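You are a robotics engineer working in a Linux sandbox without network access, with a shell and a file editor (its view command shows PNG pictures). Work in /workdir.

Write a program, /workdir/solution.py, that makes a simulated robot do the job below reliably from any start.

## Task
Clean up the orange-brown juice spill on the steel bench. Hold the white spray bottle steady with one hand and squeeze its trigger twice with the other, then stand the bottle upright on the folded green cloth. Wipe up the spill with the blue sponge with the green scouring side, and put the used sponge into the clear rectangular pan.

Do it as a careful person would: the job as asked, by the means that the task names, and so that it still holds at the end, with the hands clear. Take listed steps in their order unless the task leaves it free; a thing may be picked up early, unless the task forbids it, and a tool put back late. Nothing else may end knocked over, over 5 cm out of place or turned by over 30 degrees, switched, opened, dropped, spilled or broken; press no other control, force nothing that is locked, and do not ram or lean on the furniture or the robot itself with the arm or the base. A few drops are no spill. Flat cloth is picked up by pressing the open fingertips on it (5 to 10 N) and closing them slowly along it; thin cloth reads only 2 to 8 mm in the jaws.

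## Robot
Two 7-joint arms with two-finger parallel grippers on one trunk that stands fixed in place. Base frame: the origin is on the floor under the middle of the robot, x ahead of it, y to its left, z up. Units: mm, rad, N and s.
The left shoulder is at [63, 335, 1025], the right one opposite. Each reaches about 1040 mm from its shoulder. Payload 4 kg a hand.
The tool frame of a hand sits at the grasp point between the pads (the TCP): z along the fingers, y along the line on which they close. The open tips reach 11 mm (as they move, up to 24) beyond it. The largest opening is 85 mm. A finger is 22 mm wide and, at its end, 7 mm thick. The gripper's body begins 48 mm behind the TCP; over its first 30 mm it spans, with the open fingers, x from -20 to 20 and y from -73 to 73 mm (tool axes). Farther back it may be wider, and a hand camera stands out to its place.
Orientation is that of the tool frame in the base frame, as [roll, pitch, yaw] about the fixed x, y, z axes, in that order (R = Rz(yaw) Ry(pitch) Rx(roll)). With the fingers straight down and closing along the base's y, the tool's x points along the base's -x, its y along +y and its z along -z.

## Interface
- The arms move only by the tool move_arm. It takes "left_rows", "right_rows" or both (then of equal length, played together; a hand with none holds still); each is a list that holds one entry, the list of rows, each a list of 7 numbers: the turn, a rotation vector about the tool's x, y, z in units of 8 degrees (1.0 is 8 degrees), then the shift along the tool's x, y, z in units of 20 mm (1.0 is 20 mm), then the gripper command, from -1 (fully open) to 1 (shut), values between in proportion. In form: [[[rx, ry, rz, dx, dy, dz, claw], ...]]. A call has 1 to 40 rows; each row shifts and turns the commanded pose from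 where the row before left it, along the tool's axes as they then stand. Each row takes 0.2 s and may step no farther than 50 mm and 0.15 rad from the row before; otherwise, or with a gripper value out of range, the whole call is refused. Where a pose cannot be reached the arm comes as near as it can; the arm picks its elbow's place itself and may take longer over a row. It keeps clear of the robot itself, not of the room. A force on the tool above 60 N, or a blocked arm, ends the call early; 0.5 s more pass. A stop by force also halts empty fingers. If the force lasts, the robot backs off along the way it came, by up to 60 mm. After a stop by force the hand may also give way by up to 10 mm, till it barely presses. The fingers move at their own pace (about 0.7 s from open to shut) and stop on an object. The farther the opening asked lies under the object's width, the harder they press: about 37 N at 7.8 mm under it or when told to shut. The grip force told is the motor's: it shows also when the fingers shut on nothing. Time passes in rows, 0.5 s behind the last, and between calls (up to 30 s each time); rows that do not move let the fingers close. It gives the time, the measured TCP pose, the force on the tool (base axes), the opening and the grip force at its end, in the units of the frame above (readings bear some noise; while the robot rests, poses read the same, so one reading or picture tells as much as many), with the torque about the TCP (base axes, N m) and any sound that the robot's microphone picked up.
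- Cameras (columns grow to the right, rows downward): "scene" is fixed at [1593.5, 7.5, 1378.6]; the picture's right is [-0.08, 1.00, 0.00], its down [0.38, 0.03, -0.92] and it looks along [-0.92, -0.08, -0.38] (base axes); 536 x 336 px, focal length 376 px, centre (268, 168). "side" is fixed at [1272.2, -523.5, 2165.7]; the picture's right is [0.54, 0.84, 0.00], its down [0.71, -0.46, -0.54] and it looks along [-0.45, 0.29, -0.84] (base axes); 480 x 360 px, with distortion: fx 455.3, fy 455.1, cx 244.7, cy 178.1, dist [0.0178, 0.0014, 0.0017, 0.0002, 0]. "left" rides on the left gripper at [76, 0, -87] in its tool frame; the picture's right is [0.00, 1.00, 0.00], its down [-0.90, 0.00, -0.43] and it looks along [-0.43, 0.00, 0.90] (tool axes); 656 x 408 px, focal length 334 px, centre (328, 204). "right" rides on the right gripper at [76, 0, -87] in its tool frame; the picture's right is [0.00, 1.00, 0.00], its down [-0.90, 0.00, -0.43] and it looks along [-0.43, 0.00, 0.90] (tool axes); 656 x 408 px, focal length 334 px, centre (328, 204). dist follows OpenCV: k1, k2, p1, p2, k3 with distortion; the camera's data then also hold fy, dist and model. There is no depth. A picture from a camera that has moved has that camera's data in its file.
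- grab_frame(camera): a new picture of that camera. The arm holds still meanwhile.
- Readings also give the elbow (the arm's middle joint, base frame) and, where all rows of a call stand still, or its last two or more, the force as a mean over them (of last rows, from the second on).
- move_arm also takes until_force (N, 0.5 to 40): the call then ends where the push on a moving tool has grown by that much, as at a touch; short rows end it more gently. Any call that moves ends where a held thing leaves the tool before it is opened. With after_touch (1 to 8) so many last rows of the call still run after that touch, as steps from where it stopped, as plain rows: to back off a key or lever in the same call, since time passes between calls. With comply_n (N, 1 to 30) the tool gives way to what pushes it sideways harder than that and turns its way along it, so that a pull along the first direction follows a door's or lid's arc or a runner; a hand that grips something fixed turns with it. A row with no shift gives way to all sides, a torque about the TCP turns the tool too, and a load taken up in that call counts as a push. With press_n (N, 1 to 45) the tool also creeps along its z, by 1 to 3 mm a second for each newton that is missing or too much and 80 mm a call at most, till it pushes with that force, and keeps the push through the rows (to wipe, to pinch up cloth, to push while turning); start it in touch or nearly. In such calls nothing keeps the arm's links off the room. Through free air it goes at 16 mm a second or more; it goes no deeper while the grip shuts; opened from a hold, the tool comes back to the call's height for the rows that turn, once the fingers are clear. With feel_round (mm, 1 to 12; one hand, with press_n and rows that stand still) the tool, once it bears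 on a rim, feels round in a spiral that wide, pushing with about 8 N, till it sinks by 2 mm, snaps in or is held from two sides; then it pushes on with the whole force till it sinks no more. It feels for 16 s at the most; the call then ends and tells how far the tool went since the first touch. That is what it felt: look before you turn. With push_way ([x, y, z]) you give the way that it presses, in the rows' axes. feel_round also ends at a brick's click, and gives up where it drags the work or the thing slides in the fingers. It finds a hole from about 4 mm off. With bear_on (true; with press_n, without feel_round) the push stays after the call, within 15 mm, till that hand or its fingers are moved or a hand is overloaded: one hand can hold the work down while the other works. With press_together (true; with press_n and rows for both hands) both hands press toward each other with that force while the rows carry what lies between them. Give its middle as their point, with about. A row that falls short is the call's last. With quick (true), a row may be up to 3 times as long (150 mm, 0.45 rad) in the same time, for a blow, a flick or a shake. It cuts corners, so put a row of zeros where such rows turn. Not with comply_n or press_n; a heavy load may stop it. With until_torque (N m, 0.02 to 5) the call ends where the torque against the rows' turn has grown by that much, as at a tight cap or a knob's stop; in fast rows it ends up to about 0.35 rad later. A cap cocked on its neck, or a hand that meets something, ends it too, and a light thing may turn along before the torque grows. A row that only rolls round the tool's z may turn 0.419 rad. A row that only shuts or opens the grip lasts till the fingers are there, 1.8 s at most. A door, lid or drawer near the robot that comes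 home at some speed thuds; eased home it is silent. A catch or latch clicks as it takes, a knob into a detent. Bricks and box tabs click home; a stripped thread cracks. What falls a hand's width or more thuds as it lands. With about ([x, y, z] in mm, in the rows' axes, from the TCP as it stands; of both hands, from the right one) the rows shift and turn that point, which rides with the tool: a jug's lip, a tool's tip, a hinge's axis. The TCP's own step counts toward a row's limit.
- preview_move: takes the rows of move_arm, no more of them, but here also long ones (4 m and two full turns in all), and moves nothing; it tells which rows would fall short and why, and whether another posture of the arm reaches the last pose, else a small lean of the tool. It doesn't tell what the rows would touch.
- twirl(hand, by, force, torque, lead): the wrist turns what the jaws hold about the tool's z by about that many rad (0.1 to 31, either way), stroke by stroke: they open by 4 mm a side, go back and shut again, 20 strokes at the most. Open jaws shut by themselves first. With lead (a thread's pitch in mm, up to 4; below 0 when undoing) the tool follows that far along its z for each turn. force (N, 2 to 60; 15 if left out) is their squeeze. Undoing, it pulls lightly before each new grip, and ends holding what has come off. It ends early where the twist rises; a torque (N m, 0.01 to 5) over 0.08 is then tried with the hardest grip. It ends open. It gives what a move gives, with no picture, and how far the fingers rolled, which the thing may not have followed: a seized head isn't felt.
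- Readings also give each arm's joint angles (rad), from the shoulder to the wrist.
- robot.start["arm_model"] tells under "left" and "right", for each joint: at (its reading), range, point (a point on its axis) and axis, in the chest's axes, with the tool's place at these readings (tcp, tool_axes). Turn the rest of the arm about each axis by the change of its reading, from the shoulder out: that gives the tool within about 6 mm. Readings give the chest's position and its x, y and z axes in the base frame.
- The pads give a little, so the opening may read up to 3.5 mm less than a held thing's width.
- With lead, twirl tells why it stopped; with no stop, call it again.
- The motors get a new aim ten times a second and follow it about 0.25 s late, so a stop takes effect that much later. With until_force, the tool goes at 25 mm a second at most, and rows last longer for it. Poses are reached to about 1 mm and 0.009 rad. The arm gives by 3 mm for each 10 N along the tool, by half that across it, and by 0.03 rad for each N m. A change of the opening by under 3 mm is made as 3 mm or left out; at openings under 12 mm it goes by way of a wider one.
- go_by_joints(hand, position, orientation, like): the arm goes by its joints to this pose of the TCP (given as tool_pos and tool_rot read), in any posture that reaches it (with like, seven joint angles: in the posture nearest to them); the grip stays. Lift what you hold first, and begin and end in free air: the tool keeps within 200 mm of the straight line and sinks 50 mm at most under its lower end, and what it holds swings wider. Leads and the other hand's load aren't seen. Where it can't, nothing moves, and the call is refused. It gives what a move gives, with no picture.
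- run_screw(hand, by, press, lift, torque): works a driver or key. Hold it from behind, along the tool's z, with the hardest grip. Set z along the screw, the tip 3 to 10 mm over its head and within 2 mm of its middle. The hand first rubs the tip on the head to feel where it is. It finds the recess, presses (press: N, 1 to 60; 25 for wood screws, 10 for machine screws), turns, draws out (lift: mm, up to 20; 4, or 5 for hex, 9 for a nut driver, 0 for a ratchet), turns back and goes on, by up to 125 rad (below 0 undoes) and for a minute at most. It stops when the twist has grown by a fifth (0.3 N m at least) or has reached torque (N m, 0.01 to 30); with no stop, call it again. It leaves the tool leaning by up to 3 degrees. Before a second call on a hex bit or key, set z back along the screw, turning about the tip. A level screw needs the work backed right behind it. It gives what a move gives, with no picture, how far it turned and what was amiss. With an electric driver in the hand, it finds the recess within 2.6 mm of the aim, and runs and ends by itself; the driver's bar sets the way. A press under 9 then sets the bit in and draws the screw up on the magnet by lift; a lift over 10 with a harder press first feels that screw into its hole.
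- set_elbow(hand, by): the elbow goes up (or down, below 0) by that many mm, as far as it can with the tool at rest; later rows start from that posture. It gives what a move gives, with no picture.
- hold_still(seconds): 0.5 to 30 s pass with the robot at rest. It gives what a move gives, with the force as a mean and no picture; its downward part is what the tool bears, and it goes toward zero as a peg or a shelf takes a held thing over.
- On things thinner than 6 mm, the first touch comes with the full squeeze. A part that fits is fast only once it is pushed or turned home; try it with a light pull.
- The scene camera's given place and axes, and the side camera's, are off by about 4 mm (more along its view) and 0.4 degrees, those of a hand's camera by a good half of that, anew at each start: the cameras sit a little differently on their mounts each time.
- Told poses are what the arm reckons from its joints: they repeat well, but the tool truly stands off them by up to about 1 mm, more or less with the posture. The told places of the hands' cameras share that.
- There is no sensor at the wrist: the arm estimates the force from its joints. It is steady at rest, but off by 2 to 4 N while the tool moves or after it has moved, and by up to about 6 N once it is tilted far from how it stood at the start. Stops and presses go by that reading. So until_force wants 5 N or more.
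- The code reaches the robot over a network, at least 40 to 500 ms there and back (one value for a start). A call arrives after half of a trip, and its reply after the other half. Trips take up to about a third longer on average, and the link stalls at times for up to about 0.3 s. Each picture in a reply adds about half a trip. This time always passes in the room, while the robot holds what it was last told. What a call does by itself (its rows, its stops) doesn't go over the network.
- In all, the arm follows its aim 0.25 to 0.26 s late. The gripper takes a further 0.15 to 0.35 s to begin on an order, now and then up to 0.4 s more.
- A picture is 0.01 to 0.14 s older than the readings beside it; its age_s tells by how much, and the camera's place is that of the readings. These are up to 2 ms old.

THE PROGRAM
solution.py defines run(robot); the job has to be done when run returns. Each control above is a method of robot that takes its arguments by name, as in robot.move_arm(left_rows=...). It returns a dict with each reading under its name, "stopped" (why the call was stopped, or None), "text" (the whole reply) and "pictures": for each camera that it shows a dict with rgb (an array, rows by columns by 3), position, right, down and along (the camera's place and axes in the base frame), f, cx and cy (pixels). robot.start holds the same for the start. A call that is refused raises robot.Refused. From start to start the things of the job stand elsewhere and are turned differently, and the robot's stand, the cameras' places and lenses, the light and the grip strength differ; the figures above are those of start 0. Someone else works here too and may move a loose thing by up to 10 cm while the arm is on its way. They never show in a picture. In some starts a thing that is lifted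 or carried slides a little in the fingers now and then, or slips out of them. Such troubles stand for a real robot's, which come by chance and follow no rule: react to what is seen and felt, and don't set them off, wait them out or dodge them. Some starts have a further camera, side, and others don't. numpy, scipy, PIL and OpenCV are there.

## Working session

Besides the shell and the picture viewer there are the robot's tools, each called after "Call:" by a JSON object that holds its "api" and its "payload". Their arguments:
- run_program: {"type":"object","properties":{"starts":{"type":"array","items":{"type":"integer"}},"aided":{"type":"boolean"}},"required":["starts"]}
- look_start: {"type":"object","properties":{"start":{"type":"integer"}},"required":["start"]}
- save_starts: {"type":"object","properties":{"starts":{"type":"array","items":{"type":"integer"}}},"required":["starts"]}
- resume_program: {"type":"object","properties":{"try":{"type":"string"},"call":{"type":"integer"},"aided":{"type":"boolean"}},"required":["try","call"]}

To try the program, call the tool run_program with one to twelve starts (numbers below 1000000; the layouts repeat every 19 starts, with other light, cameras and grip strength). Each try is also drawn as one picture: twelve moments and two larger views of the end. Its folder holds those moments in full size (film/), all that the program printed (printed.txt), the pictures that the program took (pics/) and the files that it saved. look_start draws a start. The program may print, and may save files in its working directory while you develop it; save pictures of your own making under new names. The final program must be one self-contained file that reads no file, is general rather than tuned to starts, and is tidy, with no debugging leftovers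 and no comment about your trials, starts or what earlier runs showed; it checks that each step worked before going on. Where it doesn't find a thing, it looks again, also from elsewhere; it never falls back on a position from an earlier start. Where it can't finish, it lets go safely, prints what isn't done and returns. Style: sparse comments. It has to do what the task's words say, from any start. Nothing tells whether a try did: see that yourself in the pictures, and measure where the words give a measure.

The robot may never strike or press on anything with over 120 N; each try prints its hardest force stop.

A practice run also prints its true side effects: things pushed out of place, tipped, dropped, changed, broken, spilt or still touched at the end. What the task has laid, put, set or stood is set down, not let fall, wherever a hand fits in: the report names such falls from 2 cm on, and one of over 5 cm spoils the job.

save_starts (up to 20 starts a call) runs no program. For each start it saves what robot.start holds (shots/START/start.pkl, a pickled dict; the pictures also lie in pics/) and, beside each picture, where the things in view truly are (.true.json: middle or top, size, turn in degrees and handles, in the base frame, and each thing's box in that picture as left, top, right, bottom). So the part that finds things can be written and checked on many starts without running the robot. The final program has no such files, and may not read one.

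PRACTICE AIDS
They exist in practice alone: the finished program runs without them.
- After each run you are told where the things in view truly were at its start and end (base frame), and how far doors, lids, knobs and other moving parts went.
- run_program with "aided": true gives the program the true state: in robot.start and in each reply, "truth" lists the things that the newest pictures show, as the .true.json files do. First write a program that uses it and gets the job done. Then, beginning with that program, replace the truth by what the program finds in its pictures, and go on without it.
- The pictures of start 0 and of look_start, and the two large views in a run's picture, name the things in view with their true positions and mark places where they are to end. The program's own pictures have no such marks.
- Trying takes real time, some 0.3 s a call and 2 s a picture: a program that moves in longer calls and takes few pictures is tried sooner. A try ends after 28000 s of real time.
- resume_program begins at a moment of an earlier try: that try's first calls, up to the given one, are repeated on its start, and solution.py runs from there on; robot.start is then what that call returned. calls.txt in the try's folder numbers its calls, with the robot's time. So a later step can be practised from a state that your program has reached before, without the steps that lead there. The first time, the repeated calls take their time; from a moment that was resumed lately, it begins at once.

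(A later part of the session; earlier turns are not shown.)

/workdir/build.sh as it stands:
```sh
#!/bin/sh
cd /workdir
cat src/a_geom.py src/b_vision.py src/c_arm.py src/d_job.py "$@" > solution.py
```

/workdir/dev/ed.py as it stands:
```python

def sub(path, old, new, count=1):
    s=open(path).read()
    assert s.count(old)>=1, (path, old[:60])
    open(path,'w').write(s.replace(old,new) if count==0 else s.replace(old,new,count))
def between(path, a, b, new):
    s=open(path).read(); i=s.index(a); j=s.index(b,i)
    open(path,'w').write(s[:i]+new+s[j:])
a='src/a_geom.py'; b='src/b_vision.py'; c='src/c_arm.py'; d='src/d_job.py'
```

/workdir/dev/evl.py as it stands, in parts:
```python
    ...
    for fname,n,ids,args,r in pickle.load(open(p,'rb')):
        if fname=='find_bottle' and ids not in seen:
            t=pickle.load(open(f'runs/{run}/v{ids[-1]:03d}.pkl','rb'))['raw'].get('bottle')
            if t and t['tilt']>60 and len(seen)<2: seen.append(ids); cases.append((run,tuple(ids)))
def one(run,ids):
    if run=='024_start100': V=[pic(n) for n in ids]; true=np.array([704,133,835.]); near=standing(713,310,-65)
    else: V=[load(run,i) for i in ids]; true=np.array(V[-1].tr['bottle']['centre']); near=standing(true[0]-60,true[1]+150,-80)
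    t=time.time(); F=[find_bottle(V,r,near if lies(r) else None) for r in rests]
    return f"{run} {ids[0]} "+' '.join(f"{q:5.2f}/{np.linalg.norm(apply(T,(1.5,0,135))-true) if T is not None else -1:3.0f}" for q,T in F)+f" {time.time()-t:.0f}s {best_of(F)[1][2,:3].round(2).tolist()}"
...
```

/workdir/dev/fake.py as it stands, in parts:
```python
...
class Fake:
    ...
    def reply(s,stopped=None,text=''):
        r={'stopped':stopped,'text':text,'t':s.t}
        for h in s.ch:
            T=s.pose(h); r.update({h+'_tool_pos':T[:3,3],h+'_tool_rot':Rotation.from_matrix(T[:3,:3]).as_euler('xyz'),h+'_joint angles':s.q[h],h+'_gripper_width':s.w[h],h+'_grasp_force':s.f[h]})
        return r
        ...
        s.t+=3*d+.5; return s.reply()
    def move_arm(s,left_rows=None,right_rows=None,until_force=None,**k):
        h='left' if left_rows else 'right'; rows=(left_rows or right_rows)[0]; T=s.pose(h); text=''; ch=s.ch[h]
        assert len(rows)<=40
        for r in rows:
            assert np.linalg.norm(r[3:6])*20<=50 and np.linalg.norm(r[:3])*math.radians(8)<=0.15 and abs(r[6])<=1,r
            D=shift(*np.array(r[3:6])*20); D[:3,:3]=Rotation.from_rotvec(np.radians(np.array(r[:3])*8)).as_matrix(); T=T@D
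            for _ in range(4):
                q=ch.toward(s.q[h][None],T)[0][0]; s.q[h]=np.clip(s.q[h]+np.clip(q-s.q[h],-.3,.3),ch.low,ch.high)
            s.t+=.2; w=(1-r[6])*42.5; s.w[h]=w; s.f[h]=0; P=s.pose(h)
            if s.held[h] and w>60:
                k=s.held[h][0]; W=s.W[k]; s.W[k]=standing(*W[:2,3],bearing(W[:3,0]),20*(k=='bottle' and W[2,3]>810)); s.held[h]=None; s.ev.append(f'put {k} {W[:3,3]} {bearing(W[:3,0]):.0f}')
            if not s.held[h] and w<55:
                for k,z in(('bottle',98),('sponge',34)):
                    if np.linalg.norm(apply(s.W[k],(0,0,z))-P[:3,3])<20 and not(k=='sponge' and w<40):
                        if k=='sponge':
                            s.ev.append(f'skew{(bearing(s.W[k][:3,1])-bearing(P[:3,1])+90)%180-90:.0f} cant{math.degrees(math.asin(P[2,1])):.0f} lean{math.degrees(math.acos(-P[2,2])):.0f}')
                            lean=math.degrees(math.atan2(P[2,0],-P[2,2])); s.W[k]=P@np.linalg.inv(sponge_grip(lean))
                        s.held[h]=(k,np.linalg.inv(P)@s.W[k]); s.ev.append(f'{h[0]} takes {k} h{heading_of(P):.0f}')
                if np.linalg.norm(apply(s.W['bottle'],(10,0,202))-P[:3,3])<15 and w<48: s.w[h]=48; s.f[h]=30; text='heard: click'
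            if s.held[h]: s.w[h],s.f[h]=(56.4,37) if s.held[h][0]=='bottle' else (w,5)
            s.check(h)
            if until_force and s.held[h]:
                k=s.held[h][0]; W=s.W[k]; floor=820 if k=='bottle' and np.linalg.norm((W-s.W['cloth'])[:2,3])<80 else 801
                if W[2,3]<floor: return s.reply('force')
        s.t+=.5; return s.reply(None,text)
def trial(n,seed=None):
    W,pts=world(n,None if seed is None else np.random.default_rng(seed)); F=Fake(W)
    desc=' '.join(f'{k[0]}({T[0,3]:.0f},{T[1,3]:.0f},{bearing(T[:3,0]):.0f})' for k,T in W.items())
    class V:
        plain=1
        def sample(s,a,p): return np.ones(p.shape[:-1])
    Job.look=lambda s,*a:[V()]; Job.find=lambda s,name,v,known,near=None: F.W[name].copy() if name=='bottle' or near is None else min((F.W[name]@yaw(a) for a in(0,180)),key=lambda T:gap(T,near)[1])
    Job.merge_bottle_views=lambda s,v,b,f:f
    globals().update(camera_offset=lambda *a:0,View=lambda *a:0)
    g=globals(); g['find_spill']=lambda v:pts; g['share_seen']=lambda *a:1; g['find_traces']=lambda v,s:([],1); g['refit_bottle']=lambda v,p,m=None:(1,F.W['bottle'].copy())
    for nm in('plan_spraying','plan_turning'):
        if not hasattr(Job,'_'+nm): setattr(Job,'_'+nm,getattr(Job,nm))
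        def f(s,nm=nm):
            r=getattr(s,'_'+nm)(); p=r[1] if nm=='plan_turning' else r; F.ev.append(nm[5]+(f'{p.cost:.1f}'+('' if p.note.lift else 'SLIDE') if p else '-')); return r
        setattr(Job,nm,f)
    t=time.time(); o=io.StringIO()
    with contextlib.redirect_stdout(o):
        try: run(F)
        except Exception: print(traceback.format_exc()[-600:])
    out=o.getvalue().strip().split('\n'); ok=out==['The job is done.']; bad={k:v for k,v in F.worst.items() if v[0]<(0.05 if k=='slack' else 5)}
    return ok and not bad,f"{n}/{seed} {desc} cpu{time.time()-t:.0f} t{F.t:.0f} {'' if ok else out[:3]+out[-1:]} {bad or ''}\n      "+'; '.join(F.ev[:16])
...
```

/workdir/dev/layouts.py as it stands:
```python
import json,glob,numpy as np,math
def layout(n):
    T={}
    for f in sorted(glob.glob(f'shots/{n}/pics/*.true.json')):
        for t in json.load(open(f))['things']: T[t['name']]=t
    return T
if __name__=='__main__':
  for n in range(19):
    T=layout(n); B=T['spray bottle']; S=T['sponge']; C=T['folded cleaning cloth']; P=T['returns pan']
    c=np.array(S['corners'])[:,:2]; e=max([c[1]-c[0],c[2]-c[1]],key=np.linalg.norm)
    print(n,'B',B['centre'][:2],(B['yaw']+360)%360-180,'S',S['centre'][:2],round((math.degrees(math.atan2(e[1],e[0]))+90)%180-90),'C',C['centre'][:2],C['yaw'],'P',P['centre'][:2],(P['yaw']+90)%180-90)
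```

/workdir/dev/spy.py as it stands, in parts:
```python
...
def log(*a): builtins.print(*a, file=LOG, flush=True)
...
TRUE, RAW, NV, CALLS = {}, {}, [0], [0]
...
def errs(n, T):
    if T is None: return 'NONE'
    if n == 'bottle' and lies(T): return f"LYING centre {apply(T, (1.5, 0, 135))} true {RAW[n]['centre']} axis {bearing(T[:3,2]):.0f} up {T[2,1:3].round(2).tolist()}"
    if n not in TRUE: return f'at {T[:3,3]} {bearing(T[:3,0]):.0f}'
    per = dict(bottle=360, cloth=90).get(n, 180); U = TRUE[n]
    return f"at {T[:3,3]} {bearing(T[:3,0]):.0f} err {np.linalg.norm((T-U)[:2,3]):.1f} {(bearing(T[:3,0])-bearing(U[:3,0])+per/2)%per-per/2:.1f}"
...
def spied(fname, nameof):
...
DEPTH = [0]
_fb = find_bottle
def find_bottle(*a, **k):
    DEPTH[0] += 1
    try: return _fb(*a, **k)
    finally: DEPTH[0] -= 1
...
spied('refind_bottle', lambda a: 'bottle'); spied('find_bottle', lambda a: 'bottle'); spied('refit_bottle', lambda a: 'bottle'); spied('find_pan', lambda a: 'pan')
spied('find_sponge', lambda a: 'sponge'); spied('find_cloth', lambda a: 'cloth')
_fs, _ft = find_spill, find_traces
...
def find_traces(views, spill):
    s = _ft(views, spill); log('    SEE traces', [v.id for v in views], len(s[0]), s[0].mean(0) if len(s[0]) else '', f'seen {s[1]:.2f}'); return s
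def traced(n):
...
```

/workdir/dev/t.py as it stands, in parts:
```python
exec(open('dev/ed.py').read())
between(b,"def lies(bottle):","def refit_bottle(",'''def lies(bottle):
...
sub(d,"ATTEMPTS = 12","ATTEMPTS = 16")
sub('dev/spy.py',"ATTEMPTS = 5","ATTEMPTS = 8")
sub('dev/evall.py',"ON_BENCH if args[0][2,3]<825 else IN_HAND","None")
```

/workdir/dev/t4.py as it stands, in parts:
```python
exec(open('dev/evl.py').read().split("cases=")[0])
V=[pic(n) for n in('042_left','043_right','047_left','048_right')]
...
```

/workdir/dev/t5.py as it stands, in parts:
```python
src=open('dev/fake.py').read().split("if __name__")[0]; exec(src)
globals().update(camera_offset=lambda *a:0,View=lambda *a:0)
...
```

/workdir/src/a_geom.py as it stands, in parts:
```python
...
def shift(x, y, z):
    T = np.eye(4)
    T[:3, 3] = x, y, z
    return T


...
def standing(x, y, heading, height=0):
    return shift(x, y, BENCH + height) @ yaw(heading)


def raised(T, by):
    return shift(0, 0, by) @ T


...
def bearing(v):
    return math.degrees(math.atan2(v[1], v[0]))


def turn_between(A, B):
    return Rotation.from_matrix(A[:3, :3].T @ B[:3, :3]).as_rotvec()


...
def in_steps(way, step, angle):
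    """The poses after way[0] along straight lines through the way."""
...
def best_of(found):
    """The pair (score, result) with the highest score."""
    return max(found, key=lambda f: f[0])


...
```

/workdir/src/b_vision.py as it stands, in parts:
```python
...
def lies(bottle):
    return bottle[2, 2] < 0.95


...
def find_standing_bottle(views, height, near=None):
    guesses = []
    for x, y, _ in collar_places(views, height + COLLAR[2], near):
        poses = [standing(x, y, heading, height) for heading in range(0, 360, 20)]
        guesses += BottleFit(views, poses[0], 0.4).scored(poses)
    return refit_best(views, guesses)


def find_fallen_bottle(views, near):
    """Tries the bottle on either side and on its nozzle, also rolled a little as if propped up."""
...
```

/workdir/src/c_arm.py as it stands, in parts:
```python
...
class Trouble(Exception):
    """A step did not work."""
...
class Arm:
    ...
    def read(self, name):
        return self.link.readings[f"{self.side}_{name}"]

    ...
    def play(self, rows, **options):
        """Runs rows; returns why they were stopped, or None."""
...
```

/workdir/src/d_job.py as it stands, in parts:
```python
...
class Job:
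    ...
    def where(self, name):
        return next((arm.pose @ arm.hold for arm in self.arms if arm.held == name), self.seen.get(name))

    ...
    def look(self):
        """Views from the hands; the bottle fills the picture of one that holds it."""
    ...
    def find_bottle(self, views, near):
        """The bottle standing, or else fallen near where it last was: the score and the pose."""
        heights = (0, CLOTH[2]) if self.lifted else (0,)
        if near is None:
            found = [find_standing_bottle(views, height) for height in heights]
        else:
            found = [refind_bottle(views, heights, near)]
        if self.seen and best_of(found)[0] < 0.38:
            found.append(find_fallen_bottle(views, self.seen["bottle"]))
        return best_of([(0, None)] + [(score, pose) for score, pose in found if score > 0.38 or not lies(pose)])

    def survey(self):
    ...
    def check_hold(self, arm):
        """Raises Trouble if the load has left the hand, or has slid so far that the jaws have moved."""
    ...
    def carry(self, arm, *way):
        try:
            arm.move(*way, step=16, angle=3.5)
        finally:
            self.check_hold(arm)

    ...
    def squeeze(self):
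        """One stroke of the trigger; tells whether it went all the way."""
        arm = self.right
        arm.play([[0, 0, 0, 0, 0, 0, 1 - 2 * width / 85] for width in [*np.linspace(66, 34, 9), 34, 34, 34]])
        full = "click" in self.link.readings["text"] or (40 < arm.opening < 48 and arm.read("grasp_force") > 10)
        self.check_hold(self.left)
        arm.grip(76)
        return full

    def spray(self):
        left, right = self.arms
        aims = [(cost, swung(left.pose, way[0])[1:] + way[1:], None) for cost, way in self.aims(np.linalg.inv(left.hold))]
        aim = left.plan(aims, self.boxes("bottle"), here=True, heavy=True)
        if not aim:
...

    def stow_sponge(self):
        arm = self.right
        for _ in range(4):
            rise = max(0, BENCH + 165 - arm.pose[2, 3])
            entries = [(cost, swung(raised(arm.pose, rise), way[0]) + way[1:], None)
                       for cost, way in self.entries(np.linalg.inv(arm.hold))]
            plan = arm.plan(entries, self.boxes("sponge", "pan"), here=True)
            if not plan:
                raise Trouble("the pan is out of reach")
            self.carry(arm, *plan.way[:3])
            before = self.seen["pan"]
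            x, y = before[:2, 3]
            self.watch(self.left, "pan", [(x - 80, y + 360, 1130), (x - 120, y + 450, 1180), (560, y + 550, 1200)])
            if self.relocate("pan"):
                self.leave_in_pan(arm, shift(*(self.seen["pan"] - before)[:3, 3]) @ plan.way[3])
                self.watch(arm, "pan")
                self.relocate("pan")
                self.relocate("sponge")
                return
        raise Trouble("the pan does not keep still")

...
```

```bash
cd /workdir && python - <<'E'
exec(open('dev/ed.py').read())
between(d,'''        arm = self.right
        sponge = standing(*self.spill.mean(0), bearing(self.where("sponge")''','''    def stow_sponge''','''        arm = self.right
        over = standing(*self.spill.mean(0), bearing(self.where("sponge")[:3, 0]), 130)
        self.carry(arm, raised(arm.pose, 80))
        for back in (110, 150):
            self.carry(arm, over @ shift(-back, 0, 0) @ np.linalg.inv(arm.hold))
            traces = find_traces(self.look(), self.spill)
            if traces is not None:
                return traces
        raise Trouble("the wiped place is not to be seen")

''')
s='dev/spy.py'
between(s,'_fb = find_bottle','spied(\'find_sponge\'','''def nested(fname):
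    f = globals()[fname]
    def g(*a, **k):
        DEPTH[0] += 1
        try: return f(*a, **k)
        finally: DEPTH[0] -= 1
    globals()[fname] = g; spied(fname, lambda a: 'bottle')
for n in ('find_standing_bottle', 'find_fallen_bottle', 'refind_bottle', 'find_held_bottle'): nested(n)
spied('refit_bottle', lambda a: 'bottle'); spied('find_pan', lambda a: 'pan')
''')
sub(s,'''[v.id for v in views], len(s[0]), s[0].mean(0) if len(s[0]) else '', f'seen {s[1]:.2f}'); return s''','''[v.id for v in views], None if s is None else len(s), s.mean(0) if s is not None and len(s) else ''); return s''')
sub(s,'''if n == 'bottle' and lies(T): return''','''if n == 'bottle' and lies(T) and n in RAW: return''')
sub('dev/fake.py',"lambda v,s:([],1)","lambda v,s:[]")
sub('dev/fake.py',"    def move_arm(","    def hold_still(s,seconds): s.t+=seconds; return s.reply()\n    def move_arm(")
sub('dev/evl.py',"F=[find_bottle(V,r,near if lies(r) else None) for r in rests]","F=[find_standing_bottle(V,0),find_standing_bottle(V,20),find_fallen_bottle(V,near)]")
sub('dev/evl.py',"if fname=='find_bottle' and","if fname in('find_bottle','find_standing_bottle') and")
sub('dev/evl.py',"def one(run,ids):","cases+=[(os.path.dirname(p)[5:],(0,1,2,3)) for p in sorted(glob.glob('runs/019*/finds.pkl'))]\ndef one(run,ids):")
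sub('dev/evl.py',"near=standing(true[0]-60,true[1]+150,-80)","near=standing(true[0]-60,true[1]+150*(ids[0]>0),-80)")
E
time python dev/evl.py
```

```text
024_start100 042_left  0.08/635  0.11/637  0.54/  5 15s [0.36, -0.93, 0.0]
024_start100 052_left  0.09/629  0.10/636  0.54/  6 15s [0.37, -0.93, -0.0]
021_start38 8  0.13/614  0.09/612  0.57/  1 16s [-0.03, -1.0, -0.02]
021_start38 12  0.13/613  0.09/611  0.57/  1 17s [-0.02, -1.0, -0.02]
021_start39 8 -0.06/140 -0.03/157  0.47/  3 17s [-1.0, -0.02, 0.0]
021_start39 12 -0.00/132 -0.01/546  0.47/  3 15s [-1.0, -0.01, 0.0]
021_start49 8  0.04/622  0.02/622  0.52/  4 15s [-0.07, -1.0, -0.01]
021_start49 14  0.04/621  0.03/621  0.53/  3 15s [-0.05, -1.0, -0.01]
022_start38 8  0.13/591  0.08/589  0.55/  2 17s [-0.07, -1.0, 0.0]
022_start39 20 -0.01/153 -0.02/159  0.47/  3 16s [-1.0, -0.02, 0.0]
022_start51 8 -0.02/178 -0.08/553  0.53/  4 16s [-1.0, 0.1, 0.0]
022_start53 8  0.02/665  0.01/664  0.55/  3 15s [-0.03, -1.0, -0.0]
022_start53 14  0.02/676  0.01/676  0.56/  2 21s [-0.03, -1.0, -0.02]
023_start53 8  0.02/630  0.00/630  0.53/  2 22s [-0.02, -1.0, -0.01]
023_start53 14  0.02/631  0.02/633  0.53/  1 19s [-0.02, -1.0, -0.03]
023_start57 8  0.08/595  0.07/594  0.62/  3 19s [-0.08, -1.0, -0.01]
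023_start57 14  0.08/592  0.08/591  0.63/  1 19s [0.03, -1.0, -0.02]
023_start65 14 -0.00/613  0.03/605  0.46/  5 18s [-1.0, -0.09, 0.0]
023_start65 20 -0.02/610 -0.10/629  0.45/  5 19s [-0.99, -0.1, 0.0]
019_start11 0  0.43/  2  0.04/630 -0.08/447 18s [0.0, 0.0, 1.0]
019_start12 0  0.51/  2  0.11/704  0.01/150 16s [0.0, 0.0, 1.0]
019_start14 0  0.52/  2 -0.03/585 -0.03/462 15s [0.0, 0.0, 1.0]
019_start15 0  0.52/  1  0.05/ 25  0.07/288 16s [0.0, 0.0, 1.0]
019_start16 0  0.53/  1 -0.03/ 21 -0.06/140 18s [0.0, 0.0, 1.0]
019_start17 0  0.49/  1 -0.01/ 22  0.00/353 16s [0.0, 0.0, 1.0]
019_start18 0  0.53/  4 -0.01/ 24 -0.00/206 15s [0.0, 0.0, 1.0]
019_start27 0  0.57/  4 -0.08/718  0.02/134 17s [0.0, 0.0, 1.0]
019_start28 0  0.48/  3  0.06/698 -0.05/139 16s [0.0, 0.0, 1.0]
019_start29 0  0.43/  1  0.10/ 21  0.11/406 14s [0.0, 0.0, 1.0]
real	4m16.690s
user	7m5.230s
sys	0m8.888s
```

```bash
cd /workdir && python - <<'E'
exec(open('dev/ed.py').read())
sub(d,'''        if self.seen and best_of(found)[0] < 0.38:
            found.append(find_fallen_bottle(views, self.seen["bottle"]))
        return best_of([(0, None)] + [(score, pose) for score, pose in found if score > 0.38 or not lies(pose)])
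''','''        if self.seen and best_of(found)[0] < 0.35:
            fallen = find_fallen_bottle(views, self.seen["bottle"])
            found += [fallen] * (fallen[0] > 0.35)
        return best_of(found)
''')
E
cat > dev/drop2.py <<'E'

_carry = Job.carry
DROP = {}
def carry(self, arm, *way):
    rng = DROP.setdefault('rng', np.random.default_rng(int(abs(self.offsets[self.left].sum() * 1000 + self.spill.sum()))))
    DROP.setdefault('phase', rng.choice(['sponge', 'early', 'late', 'late']))
    poses = in_steps([arm.pose, *way], 16, 3.5)
    if arm.held == 'bottle' and len(poses) > 10 and 'done' not in DROP and (self.squeezes == 2) == (DROP['phase'] == 'late') and not (self.squeezes == 2 and len(way) == 1):
        k = int(rng.integers(2, len(poses) - 3))
        if DROP['phase'] == 'sponge':
            k = int(np.clip(np.argmin([np.linalg.norm(((T @ arm.hold) - self.seen['sponge'])[:2, 3]) for T in poses]), 2, len(poses) - 4))
        DROP['done'] = 1; log('DROP', DROP['phase'], k, len(poses), (poses[k] @ arm.hold)[:3, 3])
        poses = [arm.pose] + poses[:k + 3]
        rows = [[*np.degrees(turn_between(A, B)) / 8, *(np.linalg.inv(A) @ B)[:3, 3] / 20, arm.claw] for A, B in zip(poses, poses[1:])]
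        for r in rows[-4:-1]: r[6] = 1 - 2 * 62 / 85
        arm.play(rows[:-30]) if len(rows) > 30 else 0
        arm.play(rows[-30:] + [[0] * 6 + [1]] * 2)
        self.check_hold(arm)
    _carry(self, arm, *way)
Job.carry = carry
E
./build.sh dev/spy.py dev/drop2.py && python dev/fake.py 5 7 | cut -c1-200
```

```text
5/None b(732,436,128) s(654,169,122) c(687,639,80) p(685,-480,36) cpu14 t258  
      s-; t6.3; l takes bottle h-52; put bottle [679.4  -2.7 798. ] 90; s-; t1.6; r takes bottle h90; put bottle [719.4  37.3 798. ] 15; s3.2; l takes bottle h15; put bottle [687. 639. 818.] -30; skew
7/None b(669,151,-106) s(788,-56,-145) c(723,428,-139) p(694,-447,177) cpu4 t168  
      s-; t1.5; r takes bottle h74; put bottle [679.7  62.3 798. ] -90; s0.7; l takes bottle h-90; put bottle [723. 428. 818.] -45; skew0 cant0 lean27; r takes sponge h35; put sponge [ 694.  -447.   8
2 of 2
```

Call:
{"api": "run_program", "payload": {"starts": [24,25,30,31,33,34], "aided": true}}

```text
start 24: the program ran to its end; ended at 431 s after 191 calls; force stops 0; side effects: sponge on the floor; sponge was laid on the spill, not wiped over it; picture: runs/027_start24/film.png
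truly, at the start (base frame, mm): spray bottle middle [732.0, 436.0, 935.0], turned -52.0 degrees; spray bottle trigger middle [709.0, 465.0, 1025.0], turned to -0.0 degrees (shut 0.0, open 20.0); folded cleaning cloth middle [687.0, 639.0, 810.0], turned 80.0 degrees; sponge middle [654.0, 169.0, 816.0]; returns pan middle [685.0, -480.0, 850.0], turned 36.0 degrees
truly, at the end (base frame, mm): spray bottle middle [690.0, 639.0, 955.0], turned 151.0 degrees; spray bottle trigger middle [722.0, 621.0, 1045.0], turned to -0.0 degrees (shut 0.0, open 20.0); folded cleaning cloth middle [687.0, 639.0, 810.0], turned 80.0 degrees; sponge middle [405.0, 139.0, 33.0]; returns pan middle [685.0, -480.0, 850.0], turned 36.0 degrees
truly, parts that move: spray bottle trigger turns from 0 (shut) to 20 (open) degrees: -0 at the start, -0 to 20 on the way, -0 at the end; sealer switch turns from -22 (shut) to 22 (open) degrees: -22 at the start, -22 to -22 on the way, -22 at the end; thermometer button slides from 0 (shut) to 3 (open) mm: -0 at the start, -0 to -0 on the way, -0 at the end; printer switch turns from -22 (shut) to 22 (open) degrees: -22 at the start, -22 to -22 on the way, -22 at the end
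Trouble: the bottle has slid in the hand.
Trouble: the sponge is out of reach.
Trouble: the sponge is out of reach.
Trouble: the sponge is out of reach.
Trouble: the sponge is out of reach.
Trouble: the sponge is out of reach.
Not done: wiping up the spill; putting the sponge into the pan.

start 25: the program crashed; ended at 300 s after 132 calls; force stops 0; side effects: spray cleaner tipped; spray cleaner was dropped, not set down; sponge was laid on the spill, not wiped over it; spray bottle was let fall 11 cm into its place; picture: runs/027_start25/film.png
truly, at the start (base frame, mm): spray bottle middle [656.0, 220.0, 935.0], turned -30.0 degrees; spray bottle trigger middle [624.0, 238.0, 1025.0], turned to -0.0 degrees (shut 0.0, open 20.0); folded cleaning cloth middle [725.0, 437.0, 810.0], turned 101.0 degrees; sponge middle [720.0, -81.0, 816.0]; returns pan middle [743.0, -568.0, 850.0], turned -72.0 degrees
truly, at the end (base frame, mm): spray bottle middle [606.0, 164.0, 828.0], turned 164.0 degrees; spray bottle trigger middle [617.0, 67.0, 828.0], turned to -0.0 degrees (shut 0.0, open 20.0); folded cleaning cloth middle [726.0, 453.0, 810.0], turned 97.0 degrees; sponge middle [720.0, -81.0, 816.0]; returns pan middle [743.0, -568.0, 850.0], turned -72.0 degrees
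truly, parts that move: spray bottle trigger turns from 0 (shut) to 20 (open) degrees: -0 at the start, -0 to 20 on the way, -0 at the end; thermometer button slides from 0 (shut) to 3 (open) mm: -0 at the start, -0 to -0 on the way, -0 at the end; sealer switch turns from -22 (shut) to 22 (open) degrees: -22 at the start, -22 to -22 on the way, -22 at the end; printer switch turns from -22 (shut) to 22 (open) degrees: -22 at the start, -22 to -22 on the way, -22 at the end
Taking it again: the bottle has slid in the hand.
Trouble: the bottle is not in the hand.
Traceback (most recent call last):
  File "solution.py", line 1823, in run
    try: _run(robot)
         ~~~~^^^^^^^
  File "solution.py", line 1727, in run
    Job(robot).work()
    ~~~~~~~~~~~~~~~^^
  File "solution.py", line 1709, in work
    self.survey()
    ~~~~~~~~~~~^^
  File "solution.py", line 1814, in g
    log('>', n, *[x.side if isinstance(x, Arm) else x for x in a if isinstance(x, (str, Arm))]); r = f(self, *a, **k)
                                                                                                     ~^^^^^^^^^^^^^^^
  File "solution.py", line 1141, in survey
    pose = found[name] if name in found else self.find(name, self.views, found, near)
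                                             ~~~~~~~~~^^^^^^^^^^^^^^^^^^^^^^^^^^^^^^^
  File "solution.py", line 1100, in find
    score, pose = self.find_bottle(views, near)
                  ~~~~~~~~~~~~~~~~^^^^^^^^^^^^^
  File "solution.py", line 1125, in find_bottle
    found += [fallen] * (fallen[0] > 0.35)
             ~~~~~~~~~^~~~~~~~~~~~~~~~~~~~
TypeError: can't multiply sequence by non-int of type 'numpy.bool'

start 30: the program crashed; ended at 190 s after 70 calls; force stops 0; side effects: spray cleaner tipped; spray cleaner was dropped, not set down; sponge was laid on the spill, not wiped over it; picture: runs/027_start30/film.png
truly, at the start (base frame, mm): spray bottle middle [624.0, 105.0, 935.0], turned 123.0 degrees; spray bottle trigger middle [644.0, 74.0, 1025.0], turned to -0.0 degrees (shut 0.0, open 20.0); folded cleaning cloth middle [667.0, 572.0, 810.0], turned -161.0 degrees; sponge middle [770.0, 5.0, 816.0]; returns pan middle [720.0, -409.0, 850.0], turned 91.0 degrees
truly, at the end (base frame, mm): spray bottle middle [741.0, 304.0, 853.0], turned 32.0 degrees; spray bottle trigger middle [767.0, 217.0, 819.0], turned to -0.0 degrees (shut 0.0, open 20.0); folded cleaning cloth middle [667.0, 572.0, 810.0], turned -160.0 degrees; sponge middle [770.0, 5.0, 816.0]; returns pan middle [720.0, -409.0, 850.0], turned 91.0 degrees
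truly, parts that move: spray bottle trigger turns from 0 (shut) to 20 (open) degrees: -0 at the start, -0 to 20 on the way, -0 at the end; thermometer button slides from 0 (shut) to 3 (open) mm: -0 at the start, -0 to -0 on the way, -0 at the end; sealer switch turns from -22 (shut) to 22 (open) degrees: -22 at the start, -22 to -22 on the way, -22 at the end; printer switch turns from -22 (shut) to 22 (open) degrees: -22 at the start, -22 to -22 on the way, -22 at the end
Trouble: the bottle is not in the hand.
Traceback (most recent call last):
  File "solution.py", line 1823, in run
    try: _run(robot)
         ~~~~^^^^^^^
  File "solution.py", line 1727, in run
    Job(robot).work()
    ~~~~~~~~~~~~~~~^^
  File "solution.py", line 1709, in work
    self.survey()
    ~~~~~~~~~~~^^
  File "solution.py", line 1814, in g
    log('>', n, *[x.side if isinstance(x, Arm) else x for x in a if isinstance(x, (str, Arm))]); r = f(self, *a, **k)
                                                                                                     ~^^^^^^^^^^^^^^^
  File "solution.py", line 1141, in survey
    pose = found[name] if name in found else self.find(name, self.views, found, near)
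                                             ~~~~~~~~~^^^^^^^^^^^^^^^^^^^^^^^^^^^^^^^
  File "solution.py", line 1100, in find
    score, pose = self.find_bottle(views, near)
                  ~~~~~~~~~~~~~~~~^^^^^^^^^^^^^
  File "solution.py", line 1125, in find_bottle
    found += [fallen] * (fallen[0] > 0.35)
             ~~~~~~~~~^~~~~~~~~~~~~~~~~~~~
TypeError: can't multiply sequence by non-int of type 'numpy.bool'

start 31: the program ran to its end; ended at 334 s after 141 calls; force stops 0; side effects: none; picture: runs/027_start31/film.png
truly, at the start (base frame, mm): spray bottle middle [727.0, 185.0, 935.0], turned -64.0 degrees; spray bottle trigger middle [711.0, 218.0, 1025.0], turned to -0.0 degrees (shut 0.0, open 20.0); folded cleaning cloth middle [739.0, 473.0, 810.0], turned -22.0 degrees; sponge middle [755.0, 51.0, 816.0]; returns pan middle [653.0, -509.0, 850.0], turned -107.0 degrees
truly, at the end (base frame, mm): spray bottle middle [738.0, 470.0, 955.0], turned 135.0 degrees; spray bottle trigger middle [764.0, 444.0, 1045.0], turned to -0.0 degrees (shut 0.0, open 20.0); folded cleaning cloth middle [739.0, 473.0, 810.0], turned -22.0 degrees; sponge middle [658.0, -506.0, 820.0]; returns pan middle [653.0, -509.0, 850.0], turned -107.0 degrees
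truly, parts that move: spray bottle trigger turns from 0 (shut) to 20 (open) degrees: -0 at the start, -0 to 20 on the way, -0 at the end; thermometer button slides from 0 (shut) to 3 (open) mm: -0 at the start, -0 to -0 on the way, -0 at the end; sealer switch turns from -22 (shut) to 22 (open) degrees: -22 at the start, -22 to -22 on the way, -22 at the end; printer switch turns from -22 (shut) to 22 (open) degrees: -22 at the start, -22 to -22 on the way, -22 at the end; print button slides from 0 (shut) to 3 (open) mm: -0 at the start, -0 to -0 on the way, -0 at the end; deli scale tare button slides from 0 (shut) to 2 (open) mm: -0 at the start, -0 to -0 on the way, -0 at the end
The job is done.

start 33: the program crashed; ended at 170 s after 64 calls; force stops 0; side effects: spray cleaner tipped; spray cleaner was dropped, not set down; sponge was laid on the spill, not wiped over it; spray bottle was let fall 12 cm into its place; picture: runs/027_start33/film.png
truly, at the start (base frame, mm): spray bottle middle [690.0, 60.0, 935.0], turned 122.0 degrees; spray bottle trigger middle [710.0, 29.0, 1025.0], turned to -0.0 degrees (shut 0.0, open 20.0); folded cleaning cloth middle [752.0, 441.0, 810.0], turned -166.0 degrees; sponge middle [831.0, 124.0, 816.0]; returns pan middle [719.0, -328.0, 850.0], turned 5.0 degrees
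truly, at the end (base frame, mm): spray bottle middle [674.0, 190.0, 827.0], turned -173.0 degrees; spray bottle trigger middle [722.0, 104.0, 825.0], turned to -0.0 degrees (shut 0.0, open 20.0); folded cleaning cloth middle [771.0, 462.0, 810.0], turned -174.0 degrees; sponge middle [831.0, 124.0, 816.0]; returns pan middle [719.0, -328.0, 850.0], turned 5.0 degrees
truly, parts that move: spray bottle trigger turns from 0 (shut) to 20 (open) degrees: -0 at the start, -0 to 20 on the way, -0 at the end; thermometer button slides from 0 (shut) to 3 (open) mm: -0 at the start, -0 to -0 on the way, -0 at the end; sealer switch turns from -22 (shut) to 22 (open) degrees: -22 at the start, -22 to -22 on the way, -22 at the end
Trouble: the bottle is not in the hand.
Traceback (most recent call last):
  File "solution.py", line 1823, in run
    try: _run(robot)
         ~~~~^^^^^^^
  File "solution.py", line 1727, in run
    Job(robot).work()
    ~~~~~~~~~~~~~~~^^
  File "solution.py", line 1709, in work
    self.survey()
    ~~~~~~~~~~~^^
  File "solution.py", line 1814, in g
    log('>', n, *[x.side if isinstance(x, Arm) else x for x in a if isinstance(x, (str, Arm))]); r = f(self, *a, **k)
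                                                                                                     ~^^^^^^^^^^^^^^^
  File "solution.py", line 1141, in survey
    pose = found[name] if name in found else self.find(name, self.views, found, near)
                                             ~~~~~~~~~^^^^^^^^^^^^^^^^^^^^^^^^^^^^^^^
  File "solution.py", line 1100, in find
    score, pose = self.find_bottle(views, near)
                  ~~~~~~~~~~~~~~~~^^^^^^^^^^^^^
  File "solution.py", line 1125, in find_bottle
    found += [fallen] * (fallen[0] > 0.35)
             ~~~~~~~~~^~~~~~~~~~~~~~~~~~~~
TypeError: can't multiply sequence by non-int of type 'numpy.bool'

start 34: the program crashed; ended at 112 s after 41 calls; force stops 0; side effects: spray cleaner tipped; spray cleaner was dropped, not set down; sponge was laid on the spill, not wiped over it; spray bottle was let fall 11 cm into its place; picture: runs/027_start34/film.png
truly, at the start (base frame, mm): spray bottle middle [698.0, -25.0, 935.0], turned -148.0 degrees; spray bottle trigger middle [729.0, -5.0, 1025.0], turned to -0.0 degrees (shut 0.0, open 20.0); folded cleaning cloth middle [662.0, 345.0, 810.0], turned 107.0 degrees; sponge middle [629.0, -174.0, 816.0]; returns pan middle [759.0, -346.0, 850.0], turned -9.0 degrees
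truly, at the end (base frame, mm): spray bottle middle [732.0, 91.0, 853.0], turned 23.0 degrees; spray bottle trigger middle [745.0, 1.0, 819.0], turned to -0.0 degrees (shut 0.0, open 20.0); folded cleaning cloth middle [662.0, 346.0, 810.0], turned 107.0 degrees; sponge middle [629.0, -174.0, 816.0]; returns pan middle [759.0, -346.0, 850.0], turned -9.0 degrees
truly, parts that move: spray bottle trigger turns from 0 (shut) to 20 (open) degrees: -0 at the start, -0 to -0 on the way, -0 at the end; thermometer button slides from 0 (shut) to 3 (open) mm: -0 at the start, -0 to -0 on the way, -0 at the end; printer switch turns from -22 (shut) to 22 (open) degrees: -22 at the start, -22 to -22 on the way, -22 at the end; sealer switch turns from -22 (shut) to 22 (open) degrees: -22 at the start, -22 to -22 on the way, -22 at the end
Trouble: the bottle is not in the hand.
Traceback (most recent call last):
  File "solution.py", line 1823, in run
    try: _run(robot)
         ~~~~^^^^^^^
  File "solution.py", line 1727, in run
    Job(robot).work()
    ~~~~~~~~~~~~~~~^^
  File "solution.py", line 1709, in work
    self.survey()
    ~~~~~~~~~~~^^
  File "solution.py", line 1814, in g
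    log('>', n, *[x.side if isinstance(x, Arm) else x for x in a if isinstance(x, (str, Arm))]); r = f(self, *a, **k)
                                                                                                     ~^^^^^^^^^^^^^^^
  File "solution.py", line 1141, in survey
    pose = found[name] if name in found else self.find(name, self.views, found, near)
                                             ~~~~~~~~~^^^^^^^^^^^^^^^^^^^^^^^^^^^^^^^
  File "solution.py", line 1100, in find
    score, pose = self.find_bottle(views, near)
                  ~~~~~~~~~~~~~~~~^^^^^^^^^^^^^
  File "solution.py", line 1125, in find_bottle
    found += [fallen] * (fallen[0] > 0.35)
             ~~~~~~~~~^~~~~~~~~~~~~~~~~~~~
TypeError: can't multiply sequence by non-int of type 'numpy.bool'
```

```bash
cd /workdir && python - <<'E'
exec(open('dev/ed.py').read())
sub(d,'''            found += [fallen] * (fallen[0] > 0.35)
''','''            if fallen[0] > 0.35:
                found.append(fallen)
''')
E
grep -n "\] \* (" src/*.py; for s in 24 31; do echo == $s; n=$(grep -n DROP runs/027_start$s/log.txt | cut -d: -f1); sed -n "$((n-2)),$((n+32))p" runs/027_start$s/log.txt | cut -c1-210; done; for s in 25 30 33 34; do echo == $s; grep -A4 DROP runs/027_start$s/log.txt | cut -c1-200; done; grep -n "sponge" runs/027_start24/log.txt | tail -8 | cut -c1-200
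```

```text
src/b_vision.py:156:            across = unit(uv[0, -1] - uv[0, 0])[::-1] * (1, -1)
src/b_vision.py:273:    for top, flank, level in [("green", "blue", 29), ("blue", "green", 20)] + [("pale", "pale", 29)] * (near is not None):
src/d_job.py:52:    down = -bottle[2, :2] * (54, 29)
src/d_job.py:161:            missing = [name for name in LEAST_SCORE if name not in found] + ["spill"] * (self.spill is None)
== 24
  23 t53.0 mo4 l [723 443 943] F[-1  1 -7] w56.0 g41.4 | bottle [731 434 984] y-53 t0 lev1491 
> shift_to left
DROP early 15 26 [697.8 188.5 849.3]
  24 t58.1 mo20 l [692 171 949] F[-1  2  4] w45.6 g40.4 | bottle [688 189 937] y-74 t6 | sponge [405 139  33] lev1440 heard: thud 
  25 t59.6 ho r [ 470 -380 1200] F[-1 -2  1] w0.0 g29.9 
PRINT Trouble: the bottle has slid in the hand.
> free_hands
> put_aside left
  26 t60.8 mo2 r [ 470 -380 1200] F[-1  1  0] w0.0 g30.3 
    SEE refit_bottle bottle v[8] q0.40 at [690.9 179.4 795.3] 101 err 5.6 -4.5 (0.1s)
    SEE find_held_bottle bottle v[8] q0.49 at [698.3 195.  803.8] 100 err 21.8 -5.7 (0.6s)
  28 t62.7 mo2 l [703 177 948] F[-3  2  6] w45.6 g40.2 | bottle [699 195 936] y-75 t2 lev1487 
  29 t64.1 mo2 l [703 178 948] F[-1  1  0] w45.6 g40.3 lev1480 row 2 (left hand): TOUCH
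> let_go left
  30 t65.5 mo1 l [703 177 947] F[-1  1  2] w84.8 g0.1 lev1480 
  31 t69.0 mo14 l [ 678  312 1093] F[-2 -1  1] w84.8 g0.1 | bottle [697 199 935] y-74 t0 
> survey
  32 t72.9 mo16 l [ 650  280 1200] F[-1  1  0] w84.8 g0.0 
  33 t74.8 mo1 l [ 650  280 1200] F[-1  1  0] w0.0 g33.5 
  34 t78.5 mo14 r [ 650 -279 1200] F[1 1 2] w0.0 g29.8 
  37 t82.4 mo12 l [ 470  381 1200] F[-1  1  1] w0.0 g33.6 
  38 t85.8 mo12 r [ 471 -380 1200] F[0 1 2] w0.0 g30.7 
    SEE find_standing_bottle bottle v[9, 10, 11, 12] q0.43 at [695.5 196.  800. ] 106 err 2.5 0.5 (0.8s)
    SEE find_standing_bottle bottle v[9, 10, 11, 12] q0.08 at [ 733. -481.  820.] -77 err 679.5 177.0 (0.8s)
    SEE find_cloth cloth v[9, 10, 11, 12] q0.84 at [685. 638. 800.] 80 err 2.2 -0.5 (0.3s)
    SEE find_pan pan v[9, 10, 11, 12] q0.39 at [ 687. -479.  800.] 36 err 2.2 0.0 (3.1s)
    SEE find_sponge sponge v[9, 10, 11, 12] q0.00 at [707. 213. 800.] 152 err 310.9 -34.7 (0.4s)
    SEE find_sponge sponge v[9, 10, 11, 12] q0.00 at [707. 213. 800.] 152 err 310.9 -34.7 (0.3s)
  41 t94.7 mo9 l [ 500  231 1249] F[-1  2  1] w0.0 g34.0 
  42 t97.2 mo9 r [ 501 -230 1250] F[0 2 2] w0.0 g30.6 
    SEE find_sponge sponge v[9, 10, 11, 12, 13, 14] q0.55 at [1023. -686.  800.] 90 err 1030.8 83.8 (0.6s)
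> plan_spraying
   plan cost None
> plan_turning
   plan cost 5.4
== 31
  21 t56.7 mo4 l [723 196 944] F[ -1   0 -10] w56.1 g44.1 | bottle [728 186 983] y-63 t0 lev1481 
> shift_to left
DROP early 12 16 [687.7  -7.4 849.8]
  22 t61.0 mo17 l [681 -26 944] F[-1 -1 -4] w56.1 g43.7 | bottle [681 -36 983] y-88 t0 lev1615 
  23 t65.0 mo15 l [678 -40 944] F[-1  0 -3] w56.1 g43.9 | bottle [678 -50 984] y-90 t0 lev1627 
> set_down left
  24 t69.0 mo15 l [678 -40 896] F[-3 -1  5] w56.1 g43.4 | bottle [678 -51 935] y-90 t0 lev1641 
> let_go left
  25 t71.1 mo1 l [678 -40 896] F[-2 -2 -1] w85.3 g0.0 lev1641 
  26 t74.8 mo14 l [ 678   98 1036] F[-2  0 -1] w85.3 g0.0 
  27 t76.0 mo1 l [ 678   98 1043] F[-2  0 -1] w85.3 g0.0 
    SEE refind_bottle bottle v[8, 9] q0.56 at [678.6 -51.3 800. ] 90 err 1.3 0.1 (0.0s)
    SEE refit_bottle bottle v[8, 9] q0.56 at [678.6 -51.3 800. ] 90 err 1.3 0.1 (0.0s)
  30 t81.3 mo11 l [ 473  382 1198] F[-2  0 -3] w85.3 g0.0 
  31 t83.1 mo1 l [ 468  381 1200] F[-1  0 -3] w85.3 g0.1 
> plan_spraying
   plan cost None
> plan_turning
   plan cost 1.9
  32 t86.9 mo1 l [ 470  380 1200] F[-2  0 -4] w85.3 g0.0 
> take right bottle
  33 t88.9 mo1 r [ 470 -380 1200] F[-2 -2  6] w85.3 g0.1 
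  34 t92.2 go r [ 679 -194 1069] F[-2 -2  7] w85.3 g0.0 
    SEE refind_bottle bottle v[10, 11] q0.51 at [678.6 -51.3 800. ] 92 err 1.3 1.6 (0.1s)
    SEE refit_bottle bottle v[8, 9, 10, 11] q0.54 at [678.6 -51.8 800. ] 91 err 0.9 0.6 (0.1s)
  37 t96.7 mo10 r [ 678 -158  934] F[-2 -2  6] w85.3 g0.1 
    SEE refind_bottle bottle v[12, 13] q0.58 at [678.6 -53.8 800. ] 90 err 1.5 0.1 (0.0s)
    SEE refit_bottle bottle v[8, 9, 10, 11, 12, 13] q0.54 at [678.6 -52.3 800. ] 91 err 0.6 0.6 (0.1s)
  40 t100.8 mo7 r [679 -66 895] F[-2 -1  5] w85.3 g0.0 
  41 t103.0 mo1 r [678 -66 895] F[-1 -1  5] w56.1 g43.8 
  42 t104.7 mo4 r [679 -67 945] F[ 0 -1 -3] w56.1 g43.9 | bottle [679 -51 984] y-90 t0 lev1449 
> shift_to right
  43 t109.0 mo16 r [710 177 946] F[ 0 -2 -3] w56.1 g43.6 | bottle [719 190 985] y-121 t0 lev1542 
> set_down right
  44 t113.1 mo16 r [711 175 895] F[-1 -2  1] w56.1 g43.7 | bottle [720 189 935] y-121 t0 lev1539 row 16 (right hand): TOUCH
== 25
DROP late 6 14 [711.7 331.7 853.5]
   lying {'name': 'spray bottle', 'centre': [606.0, 164.0, 828.0], 'size': [111.0, 58.0, 270.0], 'yaw': 164.0, 'tilt': 91, 'foot_top_z': [795.0, 860.0]}
  109 t245.1 mo11 l [708 372 955] F[-2  0  2] w0.0 g20.4 | bottle [606 164 828] y164 t91 | cloth [726 453 810] y97 t0 lev1530 
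  110 t246.7 ho r [ 538   71 1024] F[4 3 0] w85.2 g0.1 
PRINT Trouble: the bottle is not in the hand.
== 30
DROP late 13 18 [663.6 505.2 851.4]
   lying {'name': 'spray bottle', 'centre': [741.0, 304.0, 853.0], 'size': [111.0, 58.0, 270.0], 'yaw': 32.0, 'tilt': 89, 'foot_top_z': [792.0, 915.0]}
  50 t135.7 mo18 l [655 549 958] F[-2  2  1] w0.0 g18.8 | bottle [741 304 853] y32 t89 lev1482 
  51 t137.5 ho r [ 487  129 1021] F[ 1 -2  2] w85.3 g0.0 
PRINT Trouble: the bottle is not in the hand.
== 33
DROP late 5 12 [712.8 353.2 853.3]
   lying {'name': 'spray bottle', 'centre': [673.0, 189.0, 828.0], 'size': [111.0, 58.0, 270.0], 'yaw': -173.0, 'tilt': 91, 'foot_top_z': [795.0, 860.0]}
  44 t119.3 mo10 l [719 393 954] F[-2  1  2] w0.0 g22.4 | bottle [673 189 828] y-173 t91 | cloth [771 462 810] y-174 t0 lev1532 
  45 t121.0 ho r [ 540   90 1029] F[ 2  0 -1] w85.1 g0.1 | bottle [674 190 827] y-173 t91 
PRINT Trouble: the bottle is not in the hand.
== 34
DROP early 36 47 [701.  283.4 858. ]
  26 t69.2 mo9 l [689  54 952] F[  0   1 -10] w56.1 g37.7 | bottle [706  53 986] y-179 t1 lev1420 
   lying {'name': 'spray bottle', 'centre': [732.0, 91.0, 853.0], 'size': [111.0, 58.0, 270.0], 'yaw': 23.0, 'tilt': 89, 'foot_top_z': [792.0, 915.0]}
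  27 t77.2 mo32 l [702 267 961] F[ 1  2 -2] w0.0 g29.1 | bottle [732  91 853] y23 t89 lev1605 
  28 t78.8 ho r [ 469 -380 1199] F[-1  0  0] w0.0 g30.5 
236:    SEE find_sponge sponge v[54, 55, 56, 57] q0.32 at [ 926. -594.  800.] 101 err 899.3 -85.7 (0.3s)
240:    SEE find_sponge sponge v[54, 55, 56, 57, 58, 59] q0.55 at [1022. -686.  800.] 88 err 1030.2 82.3 (0.6s)
245:PRINT Trouble: the sponge is out of reach.
257:    SEE find_sponge sponge v[60, 61, 62, 63] q0.00 at [691. 646. 800.] 156 err 582.1 -30.2 (0.4s)
258:    SEE find_sponge sponge v[60, 61, 62, 63] q0.36 at [ 997. -644.  800.] 99 err 981.6 -87.2 (0.3s)
263:    SEE find_sponge sponge v[60, 61, 62, 63, 64, 65] q0.54 at [1022. -686.  800.] 88 err 1030.2 82.3 (0.5s)
268:PRINT Trouble: the sponge is out of reach.
270:PRINT Not done: wiping up the spill; putting the sponge into the pan.
```

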